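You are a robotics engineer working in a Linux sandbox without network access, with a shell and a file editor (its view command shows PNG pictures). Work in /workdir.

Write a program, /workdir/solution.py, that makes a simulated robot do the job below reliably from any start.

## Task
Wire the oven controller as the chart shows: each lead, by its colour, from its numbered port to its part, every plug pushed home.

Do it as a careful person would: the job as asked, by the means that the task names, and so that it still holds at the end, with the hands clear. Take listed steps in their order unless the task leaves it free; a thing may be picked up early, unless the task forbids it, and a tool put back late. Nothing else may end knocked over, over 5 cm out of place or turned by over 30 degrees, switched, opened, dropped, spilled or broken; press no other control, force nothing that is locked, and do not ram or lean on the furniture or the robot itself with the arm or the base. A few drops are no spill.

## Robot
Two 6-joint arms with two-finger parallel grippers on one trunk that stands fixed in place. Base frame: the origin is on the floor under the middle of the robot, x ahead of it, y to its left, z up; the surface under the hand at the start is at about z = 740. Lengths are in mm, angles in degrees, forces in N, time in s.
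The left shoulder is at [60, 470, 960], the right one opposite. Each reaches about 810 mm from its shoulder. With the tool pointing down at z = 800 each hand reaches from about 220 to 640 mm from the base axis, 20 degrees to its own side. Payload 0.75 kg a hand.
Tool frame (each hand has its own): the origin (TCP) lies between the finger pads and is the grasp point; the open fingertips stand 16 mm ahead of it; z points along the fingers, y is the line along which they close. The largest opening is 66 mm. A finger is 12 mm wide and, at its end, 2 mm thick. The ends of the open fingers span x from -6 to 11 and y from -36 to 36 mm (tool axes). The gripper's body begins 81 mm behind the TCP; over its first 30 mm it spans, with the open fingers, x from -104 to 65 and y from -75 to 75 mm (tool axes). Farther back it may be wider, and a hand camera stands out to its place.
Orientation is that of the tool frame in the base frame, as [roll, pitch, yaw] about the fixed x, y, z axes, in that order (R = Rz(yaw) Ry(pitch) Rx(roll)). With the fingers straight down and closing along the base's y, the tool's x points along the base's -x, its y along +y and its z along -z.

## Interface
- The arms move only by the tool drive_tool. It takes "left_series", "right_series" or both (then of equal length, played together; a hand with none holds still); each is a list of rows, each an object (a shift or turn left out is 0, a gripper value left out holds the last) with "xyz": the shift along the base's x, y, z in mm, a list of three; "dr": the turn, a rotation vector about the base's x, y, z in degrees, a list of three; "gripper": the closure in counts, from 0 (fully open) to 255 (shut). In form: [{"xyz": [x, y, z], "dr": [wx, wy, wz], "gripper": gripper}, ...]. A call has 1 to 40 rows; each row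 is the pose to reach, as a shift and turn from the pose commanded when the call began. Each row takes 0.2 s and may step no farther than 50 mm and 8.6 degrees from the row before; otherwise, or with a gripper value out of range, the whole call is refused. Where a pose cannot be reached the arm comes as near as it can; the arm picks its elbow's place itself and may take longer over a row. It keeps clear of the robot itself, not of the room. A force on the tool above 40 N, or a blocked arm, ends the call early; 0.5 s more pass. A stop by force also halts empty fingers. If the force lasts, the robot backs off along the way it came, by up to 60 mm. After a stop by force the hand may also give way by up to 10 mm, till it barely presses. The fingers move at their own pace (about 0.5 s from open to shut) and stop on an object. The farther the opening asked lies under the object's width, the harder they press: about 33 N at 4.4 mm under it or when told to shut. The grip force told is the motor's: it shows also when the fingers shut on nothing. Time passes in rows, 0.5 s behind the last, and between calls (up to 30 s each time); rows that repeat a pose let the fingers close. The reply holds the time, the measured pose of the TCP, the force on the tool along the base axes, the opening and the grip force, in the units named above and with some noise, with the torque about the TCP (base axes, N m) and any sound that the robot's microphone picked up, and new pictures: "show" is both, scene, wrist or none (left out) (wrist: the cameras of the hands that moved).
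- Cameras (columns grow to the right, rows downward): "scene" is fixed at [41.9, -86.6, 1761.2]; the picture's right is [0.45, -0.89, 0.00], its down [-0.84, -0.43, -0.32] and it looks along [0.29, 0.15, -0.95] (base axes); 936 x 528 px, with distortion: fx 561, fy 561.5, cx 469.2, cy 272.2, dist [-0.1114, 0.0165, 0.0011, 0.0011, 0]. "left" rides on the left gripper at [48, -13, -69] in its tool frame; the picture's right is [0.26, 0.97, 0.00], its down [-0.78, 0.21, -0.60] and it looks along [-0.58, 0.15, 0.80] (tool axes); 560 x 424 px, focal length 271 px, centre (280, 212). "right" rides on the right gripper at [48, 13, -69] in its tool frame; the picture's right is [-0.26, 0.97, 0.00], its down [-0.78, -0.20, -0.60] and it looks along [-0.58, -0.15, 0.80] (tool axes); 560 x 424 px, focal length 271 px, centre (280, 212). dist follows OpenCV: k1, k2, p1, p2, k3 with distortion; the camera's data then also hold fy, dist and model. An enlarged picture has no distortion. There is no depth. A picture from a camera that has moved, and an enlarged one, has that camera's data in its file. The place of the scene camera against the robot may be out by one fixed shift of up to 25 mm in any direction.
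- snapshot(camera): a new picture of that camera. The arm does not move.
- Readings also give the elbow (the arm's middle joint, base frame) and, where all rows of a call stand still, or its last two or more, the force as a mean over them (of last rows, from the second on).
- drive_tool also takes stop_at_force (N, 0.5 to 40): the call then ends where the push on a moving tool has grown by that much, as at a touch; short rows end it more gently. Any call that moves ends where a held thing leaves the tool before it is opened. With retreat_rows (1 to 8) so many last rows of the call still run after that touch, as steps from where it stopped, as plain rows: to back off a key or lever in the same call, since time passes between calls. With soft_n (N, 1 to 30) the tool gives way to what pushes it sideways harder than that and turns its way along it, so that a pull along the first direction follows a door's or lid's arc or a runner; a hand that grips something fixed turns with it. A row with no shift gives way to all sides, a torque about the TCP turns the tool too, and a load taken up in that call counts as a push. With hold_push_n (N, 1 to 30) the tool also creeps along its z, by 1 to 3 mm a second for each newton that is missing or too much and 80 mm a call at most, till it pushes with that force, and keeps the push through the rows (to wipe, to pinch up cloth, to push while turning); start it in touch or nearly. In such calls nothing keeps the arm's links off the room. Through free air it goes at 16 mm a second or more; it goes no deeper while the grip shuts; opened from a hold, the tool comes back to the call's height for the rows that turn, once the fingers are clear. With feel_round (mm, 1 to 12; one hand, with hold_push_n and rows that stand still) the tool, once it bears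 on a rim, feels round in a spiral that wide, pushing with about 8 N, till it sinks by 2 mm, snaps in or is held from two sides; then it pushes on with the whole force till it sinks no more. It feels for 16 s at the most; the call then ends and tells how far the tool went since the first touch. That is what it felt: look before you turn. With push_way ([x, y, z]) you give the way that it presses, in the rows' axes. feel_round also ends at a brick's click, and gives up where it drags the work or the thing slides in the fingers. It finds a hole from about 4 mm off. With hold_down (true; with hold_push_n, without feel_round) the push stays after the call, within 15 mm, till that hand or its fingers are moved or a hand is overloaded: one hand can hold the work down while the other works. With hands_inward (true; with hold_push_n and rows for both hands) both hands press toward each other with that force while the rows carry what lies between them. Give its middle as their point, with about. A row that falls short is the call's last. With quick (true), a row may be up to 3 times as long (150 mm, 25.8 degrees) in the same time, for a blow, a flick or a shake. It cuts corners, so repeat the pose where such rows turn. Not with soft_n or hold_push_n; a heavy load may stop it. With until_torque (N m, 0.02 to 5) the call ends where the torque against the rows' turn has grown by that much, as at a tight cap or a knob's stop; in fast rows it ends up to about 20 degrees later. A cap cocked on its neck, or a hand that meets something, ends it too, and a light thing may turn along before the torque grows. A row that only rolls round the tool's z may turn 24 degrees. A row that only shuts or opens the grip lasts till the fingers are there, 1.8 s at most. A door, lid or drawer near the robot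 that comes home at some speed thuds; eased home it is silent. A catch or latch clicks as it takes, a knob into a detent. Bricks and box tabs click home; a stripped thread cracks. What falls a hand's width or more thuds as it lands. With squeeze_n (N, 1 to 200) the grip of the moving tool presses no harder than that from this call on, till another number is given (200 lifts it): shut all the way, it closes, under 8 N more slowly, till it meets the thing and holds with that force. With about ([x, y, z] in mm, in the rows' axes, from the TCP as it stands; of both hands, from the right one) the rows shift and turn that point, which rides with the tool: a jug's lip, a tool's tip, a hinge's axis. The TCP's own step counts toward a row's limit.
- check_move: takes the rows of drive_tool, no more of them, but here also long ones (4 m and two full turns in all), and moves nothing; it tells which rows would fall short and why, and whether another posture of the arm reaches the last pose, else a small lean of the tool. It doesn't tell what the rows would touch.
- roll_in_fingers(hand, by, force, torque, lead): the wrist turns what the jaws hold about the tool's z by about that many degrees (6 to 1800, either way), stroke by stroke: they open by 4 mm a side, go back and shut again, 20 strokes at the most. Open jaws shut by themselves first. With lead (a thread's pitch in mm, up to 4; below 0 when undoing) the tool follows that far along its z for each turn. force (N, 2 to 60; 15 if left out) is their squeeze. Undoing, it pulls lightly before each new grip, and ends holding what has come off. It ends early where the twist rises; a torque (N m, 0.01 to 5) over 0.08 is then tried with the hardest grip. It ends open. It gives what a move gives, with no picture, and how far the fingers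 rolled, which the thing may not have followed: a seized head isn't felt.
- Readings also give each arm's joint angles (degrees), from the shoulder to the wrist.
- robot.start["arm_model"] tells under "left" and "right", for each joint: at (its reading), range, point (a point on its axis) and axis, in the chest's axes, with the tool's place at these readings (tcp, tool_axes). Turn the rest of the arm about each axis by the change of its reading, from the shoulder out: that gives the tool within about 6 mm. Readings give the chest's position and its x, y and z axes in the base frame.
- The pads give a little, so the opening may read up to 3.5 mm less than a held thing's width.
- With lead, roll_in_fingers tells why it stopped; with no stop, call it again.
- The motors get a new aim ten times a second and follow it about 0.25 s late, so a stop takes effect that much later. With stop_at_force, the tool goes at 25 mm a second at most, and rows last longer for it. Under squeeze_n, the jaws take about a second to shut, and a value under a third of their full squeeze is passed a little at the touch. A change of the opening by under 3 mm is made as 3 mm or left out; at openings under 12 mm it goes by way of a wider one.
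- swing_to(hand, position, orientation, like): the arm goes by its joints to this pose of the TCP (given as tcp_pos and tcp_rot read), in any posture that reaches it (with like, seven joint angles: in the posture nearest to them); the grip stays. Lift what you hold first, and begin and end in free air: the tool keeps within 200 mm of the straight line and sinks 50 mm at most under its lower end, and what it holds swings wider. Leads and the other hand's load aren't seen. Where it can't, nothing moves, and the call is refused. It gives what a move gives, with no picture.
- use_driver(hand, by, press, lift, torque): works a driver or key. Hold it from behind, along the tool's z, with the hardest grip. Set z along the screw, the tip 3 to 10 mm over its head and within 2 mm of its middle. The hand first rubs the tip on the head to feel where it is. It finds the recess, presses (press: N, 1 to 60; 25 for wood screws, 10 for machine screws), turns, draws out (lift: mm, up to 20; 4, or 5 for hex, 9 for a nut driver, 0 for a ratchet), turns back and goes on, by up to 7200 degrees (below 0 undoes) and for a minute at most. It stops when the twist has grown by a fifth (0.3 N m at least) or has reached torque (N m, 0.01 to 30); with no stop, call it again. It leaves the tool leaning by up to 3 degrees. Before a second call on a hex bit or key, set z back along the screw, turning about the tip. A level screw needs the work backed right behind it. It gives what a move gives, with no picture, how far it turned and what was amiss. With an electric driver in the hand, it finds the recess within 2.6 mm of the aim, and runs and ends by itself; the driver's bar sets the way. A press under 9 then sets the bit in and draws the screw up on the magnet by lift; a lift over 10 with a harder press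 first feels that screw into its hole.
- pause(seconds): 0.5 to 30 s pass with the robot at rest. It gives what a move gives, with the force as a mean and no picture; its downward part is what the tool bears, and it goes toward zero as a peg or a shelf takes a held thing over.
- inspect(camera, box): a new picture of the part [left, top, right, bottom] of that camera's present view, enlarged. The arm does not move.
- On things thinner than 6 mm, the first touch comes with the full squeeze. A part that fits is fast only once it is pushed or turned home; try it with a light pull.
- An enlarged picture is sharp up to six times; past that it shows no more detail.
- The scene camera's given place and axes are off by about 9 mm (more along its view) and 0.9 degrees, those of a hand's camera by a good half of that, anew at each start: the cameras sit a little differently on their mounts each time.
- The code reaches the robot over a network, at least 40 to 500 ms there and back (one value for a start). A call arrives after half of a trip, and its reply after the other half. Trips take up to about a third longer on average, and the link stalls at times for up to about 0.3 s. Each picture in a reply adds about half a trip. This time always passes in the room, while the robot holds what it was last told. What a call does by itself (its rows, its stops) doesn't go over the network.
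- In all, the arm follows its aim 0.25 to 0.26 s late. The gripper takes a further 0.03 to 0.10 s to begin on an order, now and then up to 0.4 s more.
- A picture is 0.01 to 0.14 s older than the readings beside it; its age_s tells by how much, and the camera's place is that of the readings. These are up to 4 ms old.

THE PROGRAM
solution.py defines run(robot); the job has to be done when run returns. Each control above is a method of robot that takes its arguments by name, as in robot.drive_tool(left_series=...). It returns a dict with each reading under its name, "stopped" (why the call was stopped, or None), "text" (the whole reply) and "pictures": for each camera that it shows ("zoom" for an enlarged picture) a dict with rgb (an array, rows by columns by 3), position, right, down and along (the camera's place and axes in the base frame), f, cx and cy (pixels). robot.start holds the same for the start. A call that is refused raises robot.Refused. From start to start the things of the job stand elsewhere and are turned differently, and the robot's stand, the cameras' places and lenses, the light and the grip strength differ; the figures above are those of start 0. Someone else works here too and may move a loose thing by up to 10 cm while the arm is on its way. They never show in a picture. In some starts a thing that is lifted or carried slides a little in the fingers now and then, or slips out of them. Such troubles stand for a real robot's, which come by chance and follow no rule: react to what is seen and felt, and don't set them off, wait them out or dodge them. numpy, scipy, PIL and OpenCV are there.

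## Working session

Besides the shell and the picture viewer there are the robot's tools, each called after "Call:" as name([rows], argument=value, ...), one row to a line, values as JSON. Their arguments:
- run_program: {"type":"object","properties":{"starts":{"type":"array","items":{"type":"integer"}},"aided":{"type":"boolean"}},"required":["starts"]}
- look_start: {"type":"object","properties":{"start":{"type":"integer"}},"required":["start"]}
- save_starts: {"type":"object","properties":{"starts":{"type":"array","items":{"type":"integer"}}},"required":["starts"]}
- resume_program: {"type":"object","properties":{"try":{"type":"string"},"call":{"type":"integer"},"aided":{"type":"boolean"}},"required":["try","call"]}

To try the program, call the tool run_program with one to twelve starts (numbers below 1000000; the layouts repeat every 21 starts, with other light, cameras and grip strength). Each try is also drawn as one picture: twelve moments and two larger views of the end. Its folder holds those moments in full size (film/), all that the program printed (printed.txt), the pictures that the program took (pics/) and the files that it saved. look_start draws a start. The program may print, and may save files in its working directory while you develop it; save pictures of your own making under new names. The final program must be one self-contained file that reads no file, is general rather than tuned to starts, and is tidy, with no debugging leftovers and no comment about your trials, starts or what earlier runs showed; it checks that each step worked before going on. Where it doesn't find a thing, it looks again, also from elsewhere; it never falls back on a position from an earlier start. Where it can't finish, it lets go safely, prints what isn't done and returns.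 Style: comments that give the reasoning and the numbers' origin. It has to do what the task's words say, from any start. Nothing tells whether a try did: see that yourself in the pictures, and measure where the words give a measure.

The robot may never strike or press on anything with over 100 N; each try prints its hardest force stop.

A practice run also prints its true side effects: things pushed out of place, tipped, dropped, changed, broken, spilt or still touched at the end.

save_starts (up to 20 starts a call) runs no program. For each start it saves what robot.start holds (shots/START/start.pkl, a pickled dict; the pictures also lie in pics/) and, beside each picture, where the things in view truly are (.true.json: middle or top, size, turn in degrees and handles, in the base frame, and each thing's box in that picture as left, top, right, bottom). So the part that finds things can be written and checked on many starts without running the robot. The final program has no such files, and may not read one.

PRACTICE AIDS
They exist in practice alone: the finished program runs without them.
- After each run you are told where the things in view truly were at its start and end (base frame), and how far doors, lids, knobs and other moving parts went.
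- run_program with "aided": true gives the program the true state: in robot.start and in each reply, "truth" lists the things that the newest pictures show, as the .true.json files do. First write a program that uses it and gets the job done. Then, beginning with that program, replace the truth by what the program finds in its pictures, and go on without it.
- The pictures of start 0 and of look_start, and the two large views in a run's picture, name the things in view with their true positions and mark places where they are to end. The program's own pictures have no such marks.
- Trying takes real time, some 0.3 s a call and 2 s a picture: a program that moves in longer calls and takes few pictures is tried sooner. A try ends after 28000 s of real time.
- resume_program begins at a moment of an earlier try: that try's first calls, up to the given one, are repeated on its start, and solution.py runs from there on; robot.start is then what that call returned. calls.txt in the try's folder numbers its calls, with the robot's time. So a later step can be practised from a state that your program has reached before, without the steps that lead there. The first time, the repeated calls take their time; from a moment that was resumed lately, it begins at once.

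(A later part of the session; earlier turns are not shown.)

```bash
cd /workdir && cat src/c_models.py dev/tail.py dev/tail_resume.py
```

```text
# ---------------------------------------------------------------- the board
# All work is laid out in the board's frame: the origin is on the table under
# port 3, x runs into the board, y to the left, z up. The sizes are measured
# from enlarged pictures; where the board stands is found anew on each run.

SOCKET_Z, SOCKET_RADIUS = 40.0, 3.6
PLATE_TOP, PLATE_ENDS, ROUNDING = 8.0, (-461.0, 382.0), 4.7
LABEL_Z = (63.9, 82.2)
DISPLAY = (20.8, 94.3, 79.3, 103.1)
KNOBS = {"SONDA": 160.0, "GAS": 115.0, "FAISCA": 148.0, "ALARME": 135.0}  # tops of what stands on the boxes
# name: middle y, width, depth, top, label width, colour (the table being grey 115)
BOXES = {
    "FONTE": (310.0, 99.6, 80.5, 89.4, 58.3, (40, 42, 46)),
    "SONDA": (185.0, 69.8, 80.5, 89.4, 58.3, (45, 80, 130)),
    "controller": (0.0, 210.0, 90.3, 109.4, 0, (150, 150, 150)),
    "GAS": (-195.0, 74.9, 80.5, 89.4, 58.3, (140, 115, 25)),
    "FAISCA": (-300.0, 69.8, 80.5, 89.4, 58.3, (120, 35, 35)),
    "ALARME": (-395.0, 69.8, 80.5, 89.4, 58.3, (85, 92, 105)),
}
PARTS = [name for name in BOXES if name != "controller"]
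SOCKETS = {f"port {n}": 40.0 * (3 - n) for n in range(1, 6)}
SOCKETS.update({name: BOXES[name][0] for name in PARTS})
CORNERS = np.array([[[0, y - w / 2, PLATE_TOP], [depth, y + w / 2, top]]
                    for y, w, depth, top, _, _ in BOXES.values()])
LIGHTER, DARKER, LESS_BROWN = (1, 1, 1), (-1, -1, -1), (0, 0.4, 1)
X, Y, Z = np.eye(3)


def clear_of_boxes(points, eye):
    """Which points no box hides from eye."""
    way = (eye - points)[:, None] + 1e-9
    near = (CORNERS[:, 0] + 1.5 - points[:, None]) / way
    far = (CORNERS[:, 1] - 1.5 - points[:, None]) / way
    enters, leaves = np.minimum(near, far).max(2), np.maximum(near, far).min(2)
    return ~((leaves > enters) & (leaves > 0)).any(1)


def board_outline(eye, empty=tuple(SOCKETS)):
    """Empty sockets, labels, the display, the plate's foot and the boxes' silhouettes."""
    outline = Outline()
    angle = np.linspace(0, 2 * np.pi, 16, endpoint=False)
    ring = np.outer(np.cos(angle), Y) + np.outer(np.sin(angle), Z)
    for name in empty:
        middle = np.array([0, SOCKETS[name], SOCKET_Z])
        outline.add(middle + SOCKET_RADIUS * ring, np.cross(X, ring), ring, LIGHTER)
    labels = [(y - w / 2, y + w / 2, *LABEL_Z, DARKER) for y, _, _, _, w, _ in BOXES.values() if w]
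    for y0, y1, z0, z1, step in labels + [(*DISPLAY, LIGHTER)]:
        for z, out in ((z0, -Z), (z1, Z)):
            outline.add(spaced([0, y0, z], [0, y1, z], 12), Y, out, step)
        for y, out in ((y0, -Y), (y1, Y)):
            outline.add(spaced([0, y, z0], [0, y, z1], 6), Z, out, step)
    foot = spaced([0.5, PLATE_ENDS[0], 0.8], [0.5, PLATE_ENDS[1], 0.8], 100)
    outline.add(foot, Y, -X - Z, LESS_BROWN)
    # A rounded edge shows where the line of sight grazes it.
    for core in CORNERS + [[ROUNDING], [-ROUNDING]]:
        for axis, along in enumerate((X, Y, Z)):
            for ends in ((0, 0), (0, 1), (1, 0), (1, 1)):
                pick = np.insert(ends, axis, 0)
                start = core[pick, range(3)]
                length = core[1, axis] - core[0, axis]
                out = (2 * pick - 1) * (1 - along)
                grazing = unit(np.cross(along, start - eye))
                grazing *= np.sign(grazing @ out)
                if (grazing * out > -1e-9).all():
                    edge = spaced(start, start + length * along, int(length / 9))
                    outline.add(edge + ROUNDING * grazing, along, grazing)
    model = outline.arrays()
    return model[:, clear_of_boxes(model[0], eye)]


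def board_patches(eye):
    """Points on the board's faces with their tones, for a first rough match."""
    points, colours = [], []

    def patch(low, high, colour, pitch=9.0):
        grid = [spaced(a, b, max(1, int((b - a) / pitch))) for a, b in zip(low, high)]
        grid = np.stack(np.meshgrid(*grid), -1).reshape(-1, 3)
        points.append(grid)
        colours.append(np.tile(colour, (len(grid), 1)))

    for (low, high), (y, _, _, top, label, colour) in zip(CORNERS, BOXES.values()):
        patch(low, [0, high[1], 53 if label else 30], colour)
        patch([0, low[1], top], high, 1.25 * np.array(colour), 14)
        if label:
            patch([0, y - label / 2, LABEL_Z[0]], [0, y + label / 2, LABEL_Z[1]], (130, 130, 130), 6)
    patch([0, DISPLAY[0], DISPLAY[2]], [0, DISPLAY[1], DISPLAY[3]], (40, 35, 35), 7)
    patch([0, PLATE_ENDS[0], 5], [0, PLATE_ENDS[1], 5], (125, 98, 70))
    patch([-22, PLATE_ENDS[0], 0], [-22, PLATE_ENDS[1], 0], (115, 115, 115))
    for (left, _), (_, right) in zip(CORNERS, CORNERS[1:]):
        patch([0, right[1], PLATE_TOP], [30, left[1], PLATE_TOP], (110, 85, 60), 7)
    points, colours = np.vstack(points), np.vstack(colours)
    seen = clear_of_boxes(points, eye)
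    return points[seen], tone(colours[seen]) - tone([115, 115, 115])


def likeness(tones, expected, width=0.25):
    """1 where tones match, falling to 0; brightness counts half, as shading changes it."""
    return np.exp(-0.5 * (((tones - expected) * [0.5, 1, 1]) ** 2).sum(-1) / width ** 2)


# ---------------------------------------------------------------- a plug
# Its frame: the origin in the middle of the coloured barrel, x along the pin.
# Barrel 14 by 28 mm, pin 30 mm, black sleeve 10 mm.

BARREL_RADIUS, BARREL_HALF = 7.0, 13.9
PIN_RADIUS, PIN_TIP = 3.1, 43.5
SLEEVE_END, SLEEVE_RADII = -24.0, (3.0, 3.85)
HOME = PIN_TIP - BARREL_HALF  # the tip's depth when the barrel meets the face
# colour: its two hue values against the table's grey (medians of some 40 plugs each)
HUES = {"red": (1.0, 0.07), "green": (-0.75, 0.55), "blue": (-0.4, -0.56), "yellow": (0.18, 1.1)}
COLOURS = [*HUES, "white"]
# colour: how red, green and blue change from the barrel to something grey
FADING = {"red": (-2, 1, 1), "green": (1, -1.6, 0.4), "blue": (1, 0.3, -1.5),
          "yellow": (-0.7, -0.6, 1.3), "white": DARKER}


def lying(plug):
    """This pose laid flat on the table."""
    return pose(np.r_[plug[:2, 3], BARREL_RADIUS], heading_of(plug))


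def in_line(socket, depth=HOME, roll=0.0):
    """A plug on a socket's axis, its tip that far past the face."""
    return pose((depth - PIN_TIP, SOCKETS[socket], SOCKET_Z), roll=roll)


def colour_maps(tones, surround):
    """For each lead colour, 0 to 1 for how well each pixel has it. Shade and gloss
    weaken a hue but do not turn it. White is grey that is a fifth or more
    brighter than the table round it."""
    hue, maps = tones[..., 1:], {}
    for colour, (a, b) in HUES.items():
        along, across = (hue @ way / (a * a + b * b) for way in ((a, b), (-b, a)))
        maps[colour] = np.clip(4 * along - 1, 0, 1) * np.clip(3 - 8 * np.abs(across) / (0.4 + np.abs(along)), 0, 1)
    grey = np.clip(3 - 15 * np.linalg.norm(hue, axis=-1), 0, 1)
    maps["white"] = grey * np.clip(8 * (tones[..., 0] - surround) - 1, 0, 1)
    return {colour: np.float32(shares) for colour, shares in maps.items()}


def plug_outline(eye, colour):
    outline = Outline()
    distance = np.hypot(eye[1], eye[2])
    toward = np.array([0, eye[1], eye[2]]) / distance
    across = np.cross(X, toward)

    def sides(x0, x1, r0, r1, count, step):
        x, r = spaced(x0, x1, count)[:, None], spaced(r0, r1, count)[:, None]
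        taper = (r1 - r0) / (x1 - x0)
        cosine = np.clip((r0 + taper * (eye[0] - x0)) / distance, -0.95, 0.95)
        for side in (-1, 1):
            out = cosine * toward + side * np.sqrt(1 - cosine ** 2) * across
            outline.add(x * X + r * out, X + taper * out, out, step)

    def rim(x, radius, facing, count, step):
        # Of an end that faces the eye the far half is silhouette, else the near half.
        angle = np.linspace(-1.15, 1.15, count) + np.pi * (facing * (eye[0] - x) > 0)
        out = np.outer(np.cos(angle), toward) + np.outer(np.sin(angle), across)
        along = np.cross(X, out)
        corner = (x - 0.8 * facing) * X + (radius - 0.8) * out  # rims are rounded by 0.8 mm
        grazing = unit(np.cross(along, corner - eye))
        grazing *= np.sign((grazing * (facing * X + out)).sum(1))[:, None]
        outline.add(corner + 0.8 * grazing, along, grazing, step)

    sides(-BARREL_HALF + 1, BARREL_HALF - 1, BARREL_RADIUS, BARREL_RADIUS, 14, FADING[colour])
    for facing in (-1, 1):
        rim(facing * BARREL_HALF, BARREL_RADIUS, facing, 13, FADING[colour])
    sides(BARREL_HALF, PIN_TIP, PIN_RADIUS, PIN_RADIUS, 12, (0, 0, 0))  # bright metal may be lighter or darker
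    rim(PIN_TIP, PIN_RADIUS, 1, 9, (0, 0, 0))
    sides(SLEEVE_END, -BARREL_HALF, *SLEEVE_RADII, 6, LIGHTER)
    if eye[0] < -BARREL_HALF:
        angle = np.linspace(-1.3, 1.3, 11)
        out = np.outer(np.cos(angle), toward) + np.outer(np.sin(angle), across)
        outline.add(-(BARREL_HALF + 0.3) * X + SLEEVE_RADII[1] * out, np.cross(X, out), out, LIGHTER)
    # Drop the points whose line of sight runs through another piece of the plug.
    model = outline.arrays()
    sight = model[0][:, None] + np.linspace(0.5, 40, 40)[:, None] * unit(eye - model[0])[:, None]
    joints = [SLEEVE_END, -BARREL_HALF, BARREL_HALF, PIN_TIP + 0.1]
    piece = np.searchsorted(joints, sight[..., 0])
    radius = np.array([2.6, 3.7, BARREL_RADIUS + 0.2, PIN_RADIUS + 0.2, 0])[piece]
    other = piece != np.searchsorted(joints, model[0][:, :1])
    return model[:, ~(other & (np.hypot(sight[..., 1], sight[..., 2]) < radius)).any(1)]


# ---------------------------------------------------------------- the chart
# A card of 420 by 304 mm that leans back by 29.5 degrees behind the board. Places on
# it are y from its middle and z from its foot. Row n has port n's number, two plugs in
# the lead's colour, and the part's name in a frame of the part's colour.

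CARD_LEAN = 29.5
ROW_Z = 241 - 40.3 * np.arange(5)
DIGIT_Y, ICON_YS, FRAME_YS = 158, (118, 110, 102, -38, -46, -54), (-65, -68, -187, -190)


def on_card(ys, zs):
    return np.array([(0, y, z) for y in ys for z in zs], float)


# ---------------------------------------------------------------- the fingers
# Each is a wedge, measured from pictures at several openings (tool frame).

WIDEST = 66.0
TIP_FRONT, TIP_BACK, TIP_Z, TIP_THICK = -1.8, 8.1, 16.0, 2.06
FRONT_EDGE = np.array([-0.355, 0.098, -1])  # from the tip up the inner face
BACK_EDGE = np.array([0.204, 0.426, -1])  # from the tip up the outer face


def finger_outline(opening):
    outline = Outline()
    for side in (-1, 1):
        mirror = np.array([1, side, 1])
        front = np.array([TIP_FRONT, opening / 2, TIP_Z]) * mirror
        back = np.array([TIP_BACK, opening / 2, TIP_Z]) * mirror
        outer = back + side * TIP_THICK * Y
        outline.add(spaced(front, front + 44 * FRONT_EDGE * mirror, 20), FRONT_EDGE * mirror, -side * Y, LIGHTER)
        outline.add(spaced(outer, outer + 32 * BACK_EDGE * mirror, 20), BACK_EDGE * mirror, side * Y + Z, LIGHTER)
        outline.add(spaced(front, back, 10), X, -side * Y, LIGHTER)
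    return outline.arrays()


def clear_of_fingers(points, eye, opening):
    """Which points between the fingers they do not hide from eye."""
    sight = points[:, None] + np.linspace(0.02, 0.6, 40)[:, None] * (eye - points)[:, None]
    x, y, up = sight[..., 0], np.abs(sight[..., 1]) - opening / 2, TIP_Z - sight[..., 2]
    return ~((up > 0) & (x > TIP_FRONT + up * FRONT_EDGE[0] - 0.5) & (x < TIP_BACK + up * BACK_EDGE[0] + 0.5)
             & (y > up * FRONT_EDGE[1] - 0.3) & (y < TIP_THICK + up * BACK_EDGE[1])).any(1)


def mask_fingers(view, mount, opening, margin=0.5):
    """Takes the fingers, grown by margin mm, and their round roots out of view.free."""
    for side in (-1, 1):
        def section(up):
            front, back = TIP_FRONT + up * FRONT_EDGE[0], TIP_BACK + up * BACK_EDGE[0]
            inner = opening / 2 + up * FRONT_EDGE[1] - margin
            outer = opening / 2 + TIP_THICK + up * BACK_EDGE[1] + margin
            return [(x, side * y, TIP_Z - up) for x in (front - margin, back + margin) for y in (inner, outer)]
        root = [(x, side * (opening / 2 + y), z) for x, z in ((29, -42), (29, -60), (10, -30), (-25, -70))
                for y in (8, 60)]
        for solid in (section(-margin) + section(80), root):
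            uv = np.clip(view.pixels(mount, solid), -5000, 5000)
            cv2.fillConvexPoly(view.free, cv2.convexHull(np.int32(np.round(uv))), 0)


FINGERS_DOWN = np.diag([-1.0, 1, -1, 1])


def hand_pose(position=(0, 0, 0), heading=0.0, lean=0.0):
    """The tool with its fingers down, their tips swung forward by lean."""
    return pose(position, heading, lean) @ FINGERS_DOWN


def grip_on_plug(lean, along=0.0, heading=0.0):
    """The tool's pose in a lying plug's frame: the middle of the fingertips' 10 mm
    on the barrel, and their lower corner 1 mm over the table."""
    past_axis = (BARREL_RADIUS - 1 - 5 * np.sin(np.radians(lean))) / np.cos(np.radians(lean))
    return hand_pose((along, 0, 0), heading, lean) @ pose((-(TIP_FRONT + TIP_BACK) / 2, 0, past_axis - TIP_Z))


def hand_points(opening):
    """Points on the parts of the hand that could touch the board, as the other hand's camera shows them."""
    def sheet(xs, ys, z):
        return [(x, y, z) for x in np.linspace(*xs, 4) for y in np.arange(ys[0], ys[1] + 1, 12.5)]
    fingers = [(x, side * (opening / 2 + y), TIP_Z - up) for up in range(0, 70, 8) for side in (-1, 1)
               for x in (TIP_FRONT + up * FRONT_EDGE[0], TIP_BACK + up * BACK_EDGE[0])
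               for y in (0, TIP_THICK + min(up, 40) * BACK_EDGE[1])]
    rail, housing = sheet((-30, 30), (-75, 75), -81), sheet((-104, -55), (-25, 25), -100)
    return np.array(fingers + rail + housing + sheet((40, 65), (-25, 25), -62))


def clearance(tool, points, wired):
    """How far these points of the hand stay from the board and the plugs in it."""
    solids = [*CORNERS, [[0, PLATE_ENDS[0], 0], [100, PLATE_ENDS[1], PLATE_TOP]]]
    solids += [[[22, SOCKETS[name] - 18, 0], [58, SOCKETS[name] + 18, top]] for name, top in KNOBS.items()]
    solids += [[[SLEEVE_END - BARREL_HALF, SOCKETS[name] - BARREL_RADIUS, SOCKET_Z - BARREL_RADIUS],
                [0, SOCKETS[name] + BARREL_RADIUS, SOCKET_Z + BARREL_RADIUS]] for name in wired]
    solids, points = np.array(solids), carry(tool, points)[:, None]
    return np.maximum(solids[:, 0] - points, points - solids[:, 1]).max(2).min()




plain_run = run
def run(robot):
    plain_run(Tape(robot))


def resume(robot, run_name, wired, doubt=None):
    first = packed(read_tape(f'/workdir/runs/{run_name}/tape00.pkl')[0][2], lambda b: cv2.imdecode(b, 1))
    t = Tape(robot)
    start = dict(first); start.update({k: v for k, v in t.start.items() if k != 'pictures'}); start['pictures'] = {}
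    for cam in ('scene', 'left', 'right'):
        r = t.snapshot(camera=cam); start['pictures'][cam] = r['pictures'][cam]
        start.update({k: v for k, v in r.items() if k != 'pictures'})
    t.start = start
    job = Job(t)
    try:
        job.find_bearings()
        job.wired.update(wired); job.snapped.update(wired)
        job.chart = {"blue": ("port 1", "GAS"), "green": ("port 2", "FONTE"), "red": ("port 3", "FAISCA"), "yellow": ("port 4", "SONDA"), "white": ("port 5", "ALARME")}
        job.survey()
        job.planner = Planner(job.arms, job.table, job.chart, job.wired)
        if doubt:
            job.snapped.discard(doubt)
            try: job.secure(doubt, job.nearest_arm(SOCKETS[doubt]))
            except Trouble as t: log("TROUBLE", t)
        job.work()
    except Trouble as trouble:
        print("Giving up:", trouble)
    job.finish()
```

```bash
cd /workdir && cat src/f_hand.py src/e_seeing.py
```

```text
class Trouble(Exception):
    """A step has not worked out; the plan is made anew from what is then seen."""


class HeldBack(Trouble):
    """A hand has not got where it was sent: something is in its way, or a cord is caught."""


class Arm:
    """One arm with its hand and camera. Poses are in the board's frame and true,
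    that is, with the calibration's offsets taken in."""

    STIFFNESS = np.array([2.7, 4.0, 6.0, 1.1, 1.8, 1.3])  # N m a degree: the readings' torque over the joints' lag
    TRAVEL_Z = 120.0  # here the rail and the housing pass over the tallest knob

    def __init__(self, robot, side):
        self.robot, self.side, self.calibration = robot, side, None
        chest = frame(np.transpose(robot.start["chest axes"]), robot.start["chest position"])
        self.kinematics = Kinematics(robot.start["arm_model"][side], chest)
        self.play = Play()
        self.read(robot.start)
        self.aim = self.resting_aim()  # the pose last commanded, from which the rows count
        self.first_view = View(robot.start["pictures"][side])
        self.nominal = self.mount = inv(self.told) @ self.first_view.told

    def read(self, reply):
        axes = Rotation.from_euler("xyz", reply[self.side + "_tcp_rot"], degrees=True).as_matrix()
        self.told = frame(axes, reply[self.side + "_tcp_pos"])
        self.joints = self.kinematics.inverse(self.told, np.array(reply[self.side + "_joint angles"])[TURNING])
        self.opening = reply[self.side + "_opening"]
        self.force = np.array(reply[self.side + "_contact_force"])

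    def resting_aim(self):
        """The command that holds a hand at rest here, with each joint in the middle of its play."""
        slopes = self.kinematics.forward(self.joints)[1]
        return self.kinematics.forward(self.joints + self.play.lead(0, slopes))[0]

    def board(self):
        return self.calibration.board(self.side)

    def tool(self):
        true = self.joints + self.calibration.offsets(self.side, self.joints)
        return inv(self.board()) @ self.kinematics.forward(true)[0]

    def camera(self):
        return self.tool() @ self.mount

    def joints_for(self, goal, near):
        true = self.kinematics.inverse(self.board() @ goal, near)
        return true - self.calibration.offsets(self.side, near)

    def strain(self, goal):
        return self.kinematics.strain(self.board() @ goal)

    def ways(self, start, end):
        """The way each joint turns from one pose to the other."""
        joints = self.joints_for(start, self.joints)
        return Play.ways(self.joints_for(end, joints) - joints)

    def reading(self, start, end, push):
        """The force that the motors will tell on this way: the push and their own friction."""
        slopes = self.kinematics.forward(self.joints_for(start, self.joints))[1]
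        levers = np.vstack([slopes[:3], np.degrees(slopes[3:]) / 1000])
        friction = np.linalg.solve(levers.T, self.ways(start, end) * Play.HALF * self.STIFFNESS)
        return np.linalg.norm(friction[3:] + push * X)

    def holds(self):
        """The pads give, so a barrel of 14 mm reads as about 12.5."""
        return 10.5 < self.opening < 14

    def picture(self):
        picture = self.robot.snapshot(camera=self.side)["pictures"][self.side]
        view = View(picture)
        mask_fingers(view, self.mount, self.opening)
        record(self, view, picture)
        return view

    def enlarged(self, camera, point, half):
        """A picture of what lies within half (pixels across and down) of point; camera is in the same frame."""
        middle = np.clip(self.first_view.pixels(camera, point), half, self.first_view.size - half)
        box = [int(side) for side in np.r_[middle - half, middle + half]]
        picture = self.robot.inspect(camera=self.side, box=box)["pictures"]["zoom"]
        record(self, View(picture), picture)
        return View(picture)

    def wake(self, attempt):
        """Finds the fingers and the board in a first picture; tells whether it could.
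        Against a dark background the fingers show only in part, so a better view is tried first."""
        view = View(self.robot.snapshot(camera=self.side)["pictures"][self.side])
        mount, share = find_mount(view, self.nominal, self.opening, attempt)
        if share < 0.88 - 0.05 * attempt:
            return False
        self.mount = mount
        mask_fingers(view, mount, self.opening)
        return self.locate(view, ())

    def find_held(self, colour, expected):
        """The held plug's pose in the tool's frame, from an enlarged picture of the fingertips."""
        view = self.enlarged(self.mount, expected[:3, 3], (106, 80))
        held = find_barrel(view, self.mount, colour, expected, (4, 2.5, 8),
                           lambda points: clear_of_fingers(points, self.mount[:3, 3], self.opening), 0.42)
        if held is None:
            raise Trouble(f"the {colour} plug does not sit well in the fingers")
        return held

    def locate(self, view, wired):
        """Improves the calibration with what the picture shows of the board. Tells whether it could."""
        camera, slopes, prior = self.calibration.predict(self)
        empty = [name for name in SOCKETS if name not in wired]
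        start, least = np.zeros(6), 20
        if np.sqrt(np.trace(prior[:3, :3])) > 1.0:  # degrees; too vague to go for the nearest edges
            root, score = np.linalg.cholesky(prior), board_score(view, camera)
            best, _ = search(lambda z: score(z @ root.T) - 0.5 * (z ** 2).sum(1), np.ones(6),
                             [(1, 2000), (0.4, 800), (0.2, 400), (0.1, 300), (0.05, 300)])
            start, least = root @ best, 100
        # A true match finds 85 % of the outline or more. One that has locked
        # on to neighbouring edges finds less, and is then tried from other starts.
        fits = []
        for scatter in np.random.default_rng(0).normal(size=(8, 6)) * [0.2, 0.2, 0.2, 4, 3, 3]:
            fits.append(Fit([view], lambda eye: board_outline(eye, empty), lambda x: nudge(camera, x), prior,
                            (12, 8, 5, 3, 2, 2) if fits else (7, 5, 3, 2, 2), start + scatter * bool(fits)))
            if fits[-1].share > 0.85:
                break
        fit = max(fits, key=lambda fit: fit.found)
        good = fit.found >= least and fit.share > 0.7
        log('locate', self.side, fit.x, fit.found, fit.share, good, len(fits))
        if good:
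            self.calibration.update(slopes, prior, fit)
        return good

    def send(self, aims, opening=None):
        """Drives through commanded poses. Gives the reply; its "stopped" tells of an early end."""
        steps = []
        for before, aim in zip([self.aim] + aims, aims):
            change = gap(aim, before)
            count = int(max(np.linalg.norm(change[3:]) / 48, np.linalg.norm(change[:3]) / 8.3)) + 1
            steps += [nudge(before, change * k / count) for k in range(1, count + 1)]
        grip = {} if opening is None else {"gripper": int(round(255 * (1 - opening / WIDEST)))}
        for first in range(0, len(steps), 40):
            changes = [gap(step, self.aim) for step in steps[first:first + 40]]
            rows = [{"xyz": change[3:].tolist(), "dr": change[:3].tolist(), **grip} for change in changes]
            try:
                reply = self.robot.drive_tool(**{self.side + "_series": rows})
            except self.robot.Refused as refusal:
                raise Trouble(f"a move was refused: {refusal}") from refusal
            self.read(reply)
            self.aim = nudge(self.aim, changes[-1])
            log('send', self.side, len(rows), self.tool()[:3, 3], 'q', self.joints.round(), 'lag', self.kinematics.inverse(self.aim, self.joints) - self.joints, 'F', self.force, self.opening, reply['stopped'] or '', *[l for l in reply['text'].split('\n') if 'heard' in l])
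            if reply["stopped"] or "out of reach" in reply["text"] or apart(self.aim, self.told) > 70:
                self.lose_aim()
                break
        return reply

    def lose_aim(self):
        """The robot has given up the pose that was asked, so the rows count from about where the hand is."""
        self.aim = self.resting_aim()
        self.play.doubt()

    def ease_off(self):
        """Takes a push back, 12 mm of command at a time. The robot may give up a blocked pose between calls,
        without a word, and going on would then pull. A command 28 mm ahead that still holds shows as 5 N or more."""
        for _ in range(5):
            ahead = gap(self.aim, self.resting_aim())
            far = np.linalg.norm(ahead[3:])
            if far > 28 and -self.force @ ahead[3:] / far < 2:
                self.lose_aim()
            elif far > 28:
                self.send([nudge(self.aim, -ahead * 12 / far)] * 2)
        self.go(self.tool(), push=0)

    def go(self, *goals, pace=35.0, ways=None, push=None, opening=None, within=25.0):
        """Straight lines through the goals, pace mm a row, each joint commanded
        ahead by its play in the way it turns (or in the given ways). With push, a
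        force along x in N, the hand is in touch with something: each joint then also gets
        the command that its share of that load bends out of it, so the hand stays in line."""
        here, joints, aims = self.tool(), self.joints, []
        first = joints
        for goal in goals:
            change = gap(goal, here)
            count = int(max(np.linalg.norm(change[3:]) / pace, np.linalg.norm(change[:3]) / 6)) + 1
            for k in range(1, count + 1):
                before, joints = joints, self.joints_for(nudge(here, change * k / count), joints)
                turning = Play.ways((joints - before) * count) if ways is None else ways
                slopes = self.kinematics.forward(joints)[1]
                lead = self.play.lead(turning, slopes)
                if push is not None:
                    lead += np.degrees(slopes[3:].T) / 1000 @ self.board()[:3, 0] * push / self.STIFFNESS
                aims.append(self.kinematics.forward(joints + lead)[0])
            here = goal
        reply = self.send(aims + aims[-1:], opening)
        log('   miss', gap(self.tool(), here))
        if push is None:
            held_back = apart(here, self.tool()) > within
            if apart(self.aim, aims[-1]) < 0.01 and not (held_back and self.holds()):  # a cord's pull is not to be learnt
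                if held_back:
                    self.play.doubt()  # it may be the play that is wrong, and not the hand that is caught
                moved = (self.joints - first) * turning > 0.03
                lags = self.kinematics.inverse(self.aim, self.joints) - self.joints
                self.play.learn(turning if ways is None else turning * moved, slopes, lags, np.linalg.norm(joints - first))
            if held_back or reply["stopped"]:
                raise HeldBack(f"the {self.side} hand was held back")
        return reply

    def creep(self, *goals, within=10.0):
        """A call for each 20 mm, so that a cord drawing taut is felt before
        it is tugged. The hand then goes back the way it came."""
        trail = [self.tool()]
        try:
            for goal in goals:
                start, change = trail[-1], gap(goal, trail[-1])
                count = int(np.linalg.norm(change[3:]) / 20) + 1
                for k in range(1, count + 1):
                    trail.append(nudge(start, change * k / count))
                    self.go(trail[-1], within=within)
        except HeldBack:
            self.go(*trail[-2::-1])
            raise

    def facing(self, place):
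        """The level way from the shoulder to place, and its heading."""
        way = unit((place - carry(inv(self.board()), self.kinematics.shoulder)) * [1, 1, 0])
        return way, np.degrees(np.arctan2(way[..., 1], way[..., 0]))

    def travel(self, goal, opening=None, wary=False):
        """Up, across and down to goal. A long turn goes by way of facing outward,
        as the other way round would wind the wrist up."""
        start, end = (shifted(T, max(self.TRAVEL_Z - T[2, 3], 0) * Z) for T in (self.tool(), goal))
        first, last = (wrapped(heading_of(T @ FINGERS_DOWN) - self.facing(T[:3, 3])[1]) for T in (start, end))
        between = spaced([*start[:3, 3], first], [*end[:3, 3], last], int(abs(last - first) / 100))
        way = [start, *(hand_pose(place, self.facing(place)[1] + turned) for *place, turned in between), end]
        way = [T for T in way if min(np.abs(gap(T, other)).max() for other in (self.tool(), goal)) > 10]
        if wary:
            self.creep(*way, goal)
        else:
            self.go(*way, goal, pace=45, opening=opening)

    def outlook(self, place, height):
        """A pose from which place shows in the half of the picture that the fingers
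        leave free: between straight under the camera and 35 degrees ahead."""
        way, heading = self.facing(place)
        poses = []
        for back, lean in ((0.2, 0), (0.4, 0), (0.6, 8), (0.8, 15), (1.1, 25)):
            x, y, _ = place - back * height * way
            poses.append(hand_pose((min(x, -45), y, height), heading, lean))
        return poses[np.argmin(self.strain(np.array(poses)) + 0.3 * np.arange(len(poses)))]

    def aloft(self, y, x, z, lean):
        """A pose high over the table that faces outward and leans about so far, as the arm's reach allows."""
        place, leans = np.array([x, y, z], float), np.arange(0, 91, 10)
        poses = np.array([hand_pose(place, self.facing(place)[1], each) for each in leans])
        return poses[np.argmin(self.strain(poses) + ((leans - lean) / 40) ** 2)]

    def open_to(self, opening):
        self.send([self.aim], opening)
# ---------------------------------------------------------------- finding things


def board_score(view, camera):
    """A score for many changes of the camera's pose: how well the board's colours then fit."""
    points, expected = board_patches(camera[:3, 3])
    tones = view.tones()

    def score(changes):
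        uv = view.pixels_for(camera, changes, points)
        return (view.shows(uv) * (likeness(sample(tones, uv), expected) - 0.4)).sum(1)
    return score


def find_board(view, seed):
    """The board's place and heading in the base frame, roughly, from the scene camera.
    The search spreads over what the arms can reach of a table at z = 740."""
    guess = pose((520, 0, 740))
    camera = inv(guess) @ view.told
    score = board_score(view, camera)

    def fitness(places):
        rotvec = np.outer(-places[:, 2], Z)
        eyes = np.einsum("nij,nj->ni", turn(rotvec), camera[:3, 3] - places * [1, 1, 0])
        return score(np.c_[rotvec, eyes - camera[:3, 3]]) - places[:, 2] ** 2

    best, _ = search(fitness, np.array([70, 130, 3.0]), [(1, 4000), (0.3, 1000), (0.1, 500), (0.03, 300)], seed)
    return guess[:3, 3] + best * [1, 1, 0], best[2]


def read_chart(view, camera):
    """{colour: (port, part)} from a picture of the chart, or None if it does not read clearly."""
    def pixels(places, points):
        cards = np.array([pose((170 + x, 20 + y, z), heading, -CARD_LEAN) for x, y, z, heading in places])
        return np.clip(view.pixels(camera, np.einsum("nij,pj->npi", cards[:, :3, :3], points) + cards[:, None, :3, 3]), -9, 9999)

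    # The weakest of red, green and blue tells any ink, yellow too, from paper.
    weakest = np.log(cv2.GaussianBlur(view.rgb, (0, 0), 1).min(2) + 12)
    ink = np.float32(np.clip(3 * (np.percentile(weakest, 95) - weakest) - 0.7, 0, 1))
    paper = np.vstack([on_card(range(-50, 121, 20), np.r_[ROW_Z - 20, 262]), on_card((-202, 202), range(70, 300, 20)),
                       on_card(range(-180, 181, 20), (297,))])
    inked = np.vstack([on_card(ICON_YS + FRAME_YS, np.r_[ROW_Z - 6, ROW_Z + 6]), on_card((DIGIT_Y,), ROW_Z)])

    def contrast(places):
        return sample(ink, pixels(places, inked)).mean(1) - sample(ink, pixels(places, paper)).mean(1)

    place, score = search(contrast, np.array([40, 70, 5, 9.0]), [(1, 10000), (0.3, 2000), (0.1, 1000), (0.03, 400)])

    def tone_at(ys, zs):
        uv = pixels([place], on_card(ys, zs))[0]
        return np.median(tone(sample(view.rgb, uv)[view.shows(uv)]), axis=0) if view.shows(uv).sum() >= 4 else np.zeros(3)

    # Against the paper, a frame is as dark as its box would be against grey 170.
    frames = {part: tone(BOXES[part][5]) - tone([170] * 3) for part in PARTS}
    hues, chart = {**HUES, "white": (0, 0)}, {}
    for row, z in enumerate(ROW_Z):
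        white = tone_at(range(-20, 81, 20), (z + 20,))
        lead, rim = (tone_at(ys, (z - 5, z, z + 5)) - white for ys in (ICON_YS, FRAME_YS))
        colour = min(hues, key=lambda name: np.linalg.norm(lead[1:] - hues[name]))
        chart[colour] = f"port {row + 1}", min(frames, key=lambda name: np.linalg.norm(rim - frames[name]))
        log('row', lead, rim, chart[colour], np.linalg.norm(lead[1:] - hues[colour]), np.linalg.norm(rim - frames[chart[colour][1]]))
    log('chart', place, score)
    every_socket_once = sorted(sum(chart.values(), ())) == sorted(SOCKETS)
    return chart if every_socket_once and score > 0.55 else None


def find_mount(view, nominal, opening, seed):
    """Where a hand camera really sits, from the fingers' edges, and the part of them that was found."""
    model = finger_outline(opening)
    brightness = np.log(view.rgb.mean(2) + 20)

    def contrast(changes):
        outside, inside = (sample(brightness, view.pixels_for(nominal, changes, points))
                           for points in (model[0] + model[2], model[0] - model[2]))
        return np.clip(outside - inside, -0.5, 0.5).sum(1)

    spread = np.repeat([0.4, 5.0], 3)  # a good half of the scene camera's error
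    rough, _ = search(contrast, spread * [1, 1, 1, 1.6, 1.6, 1.6], [(1, 15000), (0.4, 3000), (0.15, 1000)], seed)
    fit = Fit([view], lambda eye: model, lambda x: nudge(nominal, x), np.diag(spread ** 2), (5, 4, 3, 2, 2), rough)
    log('mount', fit.x, fit.found, fit.share)
    return nudge(nominal, fit.x), fit.share


def fit_plug(view, camera, colour, guess, spread, reaches):
    """A plug's pose near guess and its Fit. spread is for x, y, z, heading and pitch."""
    def place(x):
        return guess @ pose(x[:3], x[3], x[4])
    fit = Fit([view], lambda eye: plug_outline(eye, colour), lambda x: inv(place(x)) @ camera,
              np.diag(np.square(spread)), reaches)
    return place(fit.x), fit


def find_lying(view, camera, plug):
    """The pose of this plug on the table, from close by, or None. A clean match finds 80 % of
    its outline. One that cords prop up has been misplaced from afar, so other starts are tried."""
    fits = []
    for x, y, z, heading, pitch in np.random.default_rng(0).normal(size=(40, 5)) * [3, 3, 4, 6, 9]:
        start = plug.pose @ pose((x, y, abs(z)), heading, pitch) if fits else plug.pose
        fits.append(fit_plug(view, camera, plug.colour, start, (4, 4, 1.5, 5, 3), (10, 7, 5, 3, 2, 2)))
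        if fits[-1][1].share > 0.8:
            break
    place, fit = max(fits, key=lambda pair: pair[1].found)
    log('hover', np.r_[(inv(plug.pose) @ place)[:3, 3], wrapped(heading_of(place) - heading_of(plug.pose)), pitch_of(place)], fit.found, fit.share)
    return lying(place) if fit.found >= 35 and fit.share > 0.5 else None


def find_barrel(view, camera, colour, guess, spread, shows, least_share):
    """The pose of a plug that is held in line, by the pads or by a socket, or None.
    spread tells how far it may have slid, sunk and pitched from guess, shows(points)
    what is not hidden."""
    def outline(eye, plug):
        model = plug_outline(eye, colour)
        return model[:, shows(carry(plug, model[0]))]

    local, spread = inv(guess) @ camera, np.array(spread, float)
    points, _, outward, steps = outline(local[:3, 3], guess)
    if len(points) < 22:
        return None
    pixel = np.linalg.norm(local[:3, 3]) / view.f  # mm
    soft = cv2.GaussianBlur(view.rgb, (0, 0), max(0.22 / pixel, 0.6))

    def contrast(slips):
        rotvec = np.outer(slips[:, 2], Y)
        eyes = np.einsum("nij,nj->ni", turn(rotvec), local[:3, 3] - slips[:, [0, 0, 1]] * [1, 0, 1])
        changes = np.c_[rotvec, eyes - local[:3, 3]]
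        outside, inside = (sample(soft, view.pixels_for(local, changes, points + way * outward))
                           for way in (0.5, -0.5))
        rise = np.where(steps.any(1), ((outside - inside) * steps).sum(2), np.linalg.norm(outside - inside, axis=2))
        return np.tanh(rise / 20).sum(1) - 0.3 * ((slips / spread) ** 2).sum(1)

    def refined(x, z, pitch):
        rough = guess @ pose((x, 0, z), pitch=pitch)

        def place(x):
            return rough @ pose(x[:3], x[3], x[4])
        fit = Fit([view], lambda eye: outline(eye, rough), lambda x: inv(place(x)) @ camera,
                  np.diag(np.square([1.5, 0.5, spread[1] / 2, 0.8, spread[2] / 2])),
                  np.array([2.5, 1.5, 1, 0.8]) * max(view.f / 271, 2))
        log('barrel', colour, np.array([x, z, pitch]), fit.x, fit.found, fit.share)
        return place(fit.x), fit

    # White against the controller's face is faint enough to lead the search astray, so the guess competes with it.
    slip, _ = search(contrast, spread, [(1, 3000), (0.25, 800), (0.08, 400)])
    plug, fit = max(refined(*slip), refined(0, 0, 0), key=lambda pair: pair[1].found)
    return plug if fit.found >= 22 and fit.share > least_share else None


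Plug = namedtuple("Plug", "colour pose")


class TopView:
    """The table in front of the board as if seen from straight above, a pixel to
    the mm, at the height of a lying plug's axis. Rows run along x, columns along y."""

    CORNER, SHAPE = np.array([-330.0, -680.0]), (330, 1290)
    GRID = np.dstack([*(np.indices(SHAPE) + CORNER[:, None, None]), np.full(SHAPE, BARREL_RADIUS)])

    def __init__(self, view, camera, located=False):
        self.view, self.camera = view, camera
        self.located = located  # whether the board showed well enough to confirm the camera's pose
        uv = np.clip(view.pixels(camera, self.GRID), -9, 9999)
        sight = self.GRID - camera[:3, 3]
        # Beyond 1.6 mm a pixel, or seen flatter than 30 degrees, a barrel is too vague.
        self.seen = view.shows(uv) & (np.linalg.norm(sight, axis=2) < min(1.6 * view.f, 2 * camera[2, 3]))
        tones = sample(view.tones(), uv) * self.seen[..., None]
        filled = np.where(self.seen, tones[..., 0], np.median(tones[..., 0][self.seen]) if self.seen.any() else 0)
        surround = cv2.medianBlur(np.uint8(np.clip(filled * 80 + 160, 0, 255)), 61) / 80 - 2
        self.colours = {c: shares * self.seen for c, shares in colour_maps(tones, surround).items()}
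        self.dark = np.float32(np.clip(2.5 * (surround - filled) - 0.5, 0, 1))

    @classmethod
    def at(cls, image, places, points):
        """A map's values at points (x, y) of a thing, for each of its places (x, y, heading)."""
        points, places = np.asarray(points, float), np.atleast_2d(places)
        turned = np.exp(1j * np.radians(places[:, 2:])) * (points[:, 0] + 1j * points[:, 1])
        rows, columns = places[:, :1] + turned.real, places[:, 1:2] + turned.imag
        return sample(image, np.stack([columns - cls.CORNER[1], rows - cls.CORNER[0]], -1))

    def shows(self, plug):
        corners = [(x, y) for x in (SLEEVE_END, 22) for y in (-BARREL_RADIUS, BARREL_RADIUS)]
        return self.at(np.float32(self.seen), flat(plug), corners).min() > 0.5

    def covers(self, places, reach):
        """Which of these places on the table show with all that is within reach of them."""
        return self.at(np.float32(self.seen), places, [*product((-reach, 0, reach), repeat=2)]).min(1) > 0.5

    def behind(self, colour, points, plug):
        """How much of this colour, the plug's own barrel apart, shows in the line of
        sight through points at any height; NaN where unseen."""
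        eye = self.camera[:3, 3]
        landing = eye + (points - eye) * (eye[2] - BARREL_RADIUS) / (eye[2] - points[..., 2:])
        uv = np.clip(landing[..., 1::-1] - self.CORNER[::-1], -9, 9999)
        inside = ((uv > 0) & (uv < self.SHAPE[::-1])).all(-1) & (sample(np.float32(self.seen), uv) > 0.99)
        own = (colour == plug.colour) & (np.abs(carry(inv(plug.pose), landing)) < (21, 12, 9)).all(-1)
        return np.where(inside, sample(self.colours[colour], uv) * ~own, np.nan)

    def plug_score(self, colour, places):
        """Colour on the barrel, none beside it or on the pin, a dark sleeve, then the cord."""
        def mean(image, xs, ys):
            return self.at(image, places, [(x, y) for x in xs for y in ys]).mean(1)
        shares = self.colours[colour]
        return (mean(shares, (-11, -6, 0, 6, 11), (-4.5, 0, 4.5)) - mean(shares, (-10, 0, 10), (-11, 11))
                - 0.5 * mean(shares, (20, 24, 28), (-3, 3)) + 0.2 * mean(shares, (-29, -32), (-1, 1))
                + 0.5 * mean(self.dark * (1 - shares), (-22, -20, -18), (-1, 1)))

    def plugs(self):
        """The plugs that lie in view, the clearest first."""
        found = []
        for colour, shares in self.colours.items():
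            # A barrel fills a square of 9 mm, a cord of 4 mm does not.
            solid = np.uint8(cv2.blur(shares, (9, 9)) > 0.7)
            count, _, sizes, middles = cv2.connectedComponentsWithStats(solid)
            for k in sorted(range(1, count), key=lambda k: -sizes[k, cv2.CC_STAT_AREA])[:6]:
                start = np.r_[middles[k, ::-1] + self.CORNER, 0]
                best, score = search(lambda x: self.plug_score(colour, start + x), np.array([5, 5, 120.0]),
                                     [(1, 1500), (0.15, 300), (0.04, 150)])
                x, y, heading = start + best
                guess = pose((x, y, BARREL_RADIUS), heading)
                if score < 0.9 or not self.shows(guess) or any(apart(guess, other.pose) < 12 for _, other in found):
                    continue
                plug, fit = fit_plug(self.view, self.camera, colour, guess, (2, 2, 0.7, 6, 2), (4, 3, 2, 2))
                log('  blob', colour, np.array([x, y, wrapped(heading)]), score, fit.x, fit.found, fit.share)
                # What seems to lie partly inside the board is plugged in, or is a piece of the board.
                inside = carry(plug, [PIN_TIP * X, (SLEEVE_END - 15) * X])[:, 0].max() > 6
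                if fit.found >= 35 and fit.share > 0.5 and not inside:
                    found.append((score + fit.share, Plug(colour, lying(plug))))
        return [plug for _, plug in sorted(found, key=lambda pair: -pair[0])]


class Cords:
    """The cords round a lying plug. A cord is where every view shows its
    colour in the line of sight, which finds hanging ones as well as lying ones."""

    GRID = np.stack(np.meshgrid(np.arange(-24, 47, 2), np.arange(-20, 21, 2), np.arange(-4, 39, 3),
                                indexing="ij"), -1)

    def __init__(self, plug, tops):
        points = carry(plug.pose, self.GRID)
        agreed = [np.fmin.reduce([top.behind(colour, points, plug) for top in tops]) for colour in COLOURS]
        agreed = np.nan_to_num(agreed)
        filled = agreed.max(0)
        self.x, self.y = self.GRID[..., 0, 0], self.GRID[..., 0, 1]
        self.any_height = filled.max(2)
        self.low = (filled * (self.GRID[..., 2] < 11)).max(2)  # on the table or on the barrel
        self.foreign = np.delete(agreed, COLOURS.index(plug.colour), 0).max((0, 3))

    def near(self):
        """Whether the fingers or the pin could catch another lead's cord, or the pin its own."""
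        catching = np.where(self.x > 24, self.any_height, self.foreign)
        return (catching[(np.abs(self.y) <= 14) & (self.x > -14)] > 0.5).sum() >= 4

    def way_in(self, random):
        """Where along the barrel, and how far aside, the shut fingertips come down
        clear of cords. A little behind the middle leaves room to slide under the push."""
        def cost(along, aside):
            lengthwise = np.exp(-((self.x - along) / 8) ** 4)
            tips, swept = lengthwise * np.exp(-((self.y - aside) / 5) ** 2), lengthwise * (np.abs(self.y) < 15)
            return (np.average(self.any_height, weights=tips) + 2 * np.average(self.low, weights=swept)
                    + ((along + 2) / 30) ** 2 + (aside / 40) ** 2 + 0.01 * random.random())
        return min(((along, aside) for along in range(-8, 5, 2) for aside in range(-8, 9, 2)), key=lambda at: cost(*at))
```

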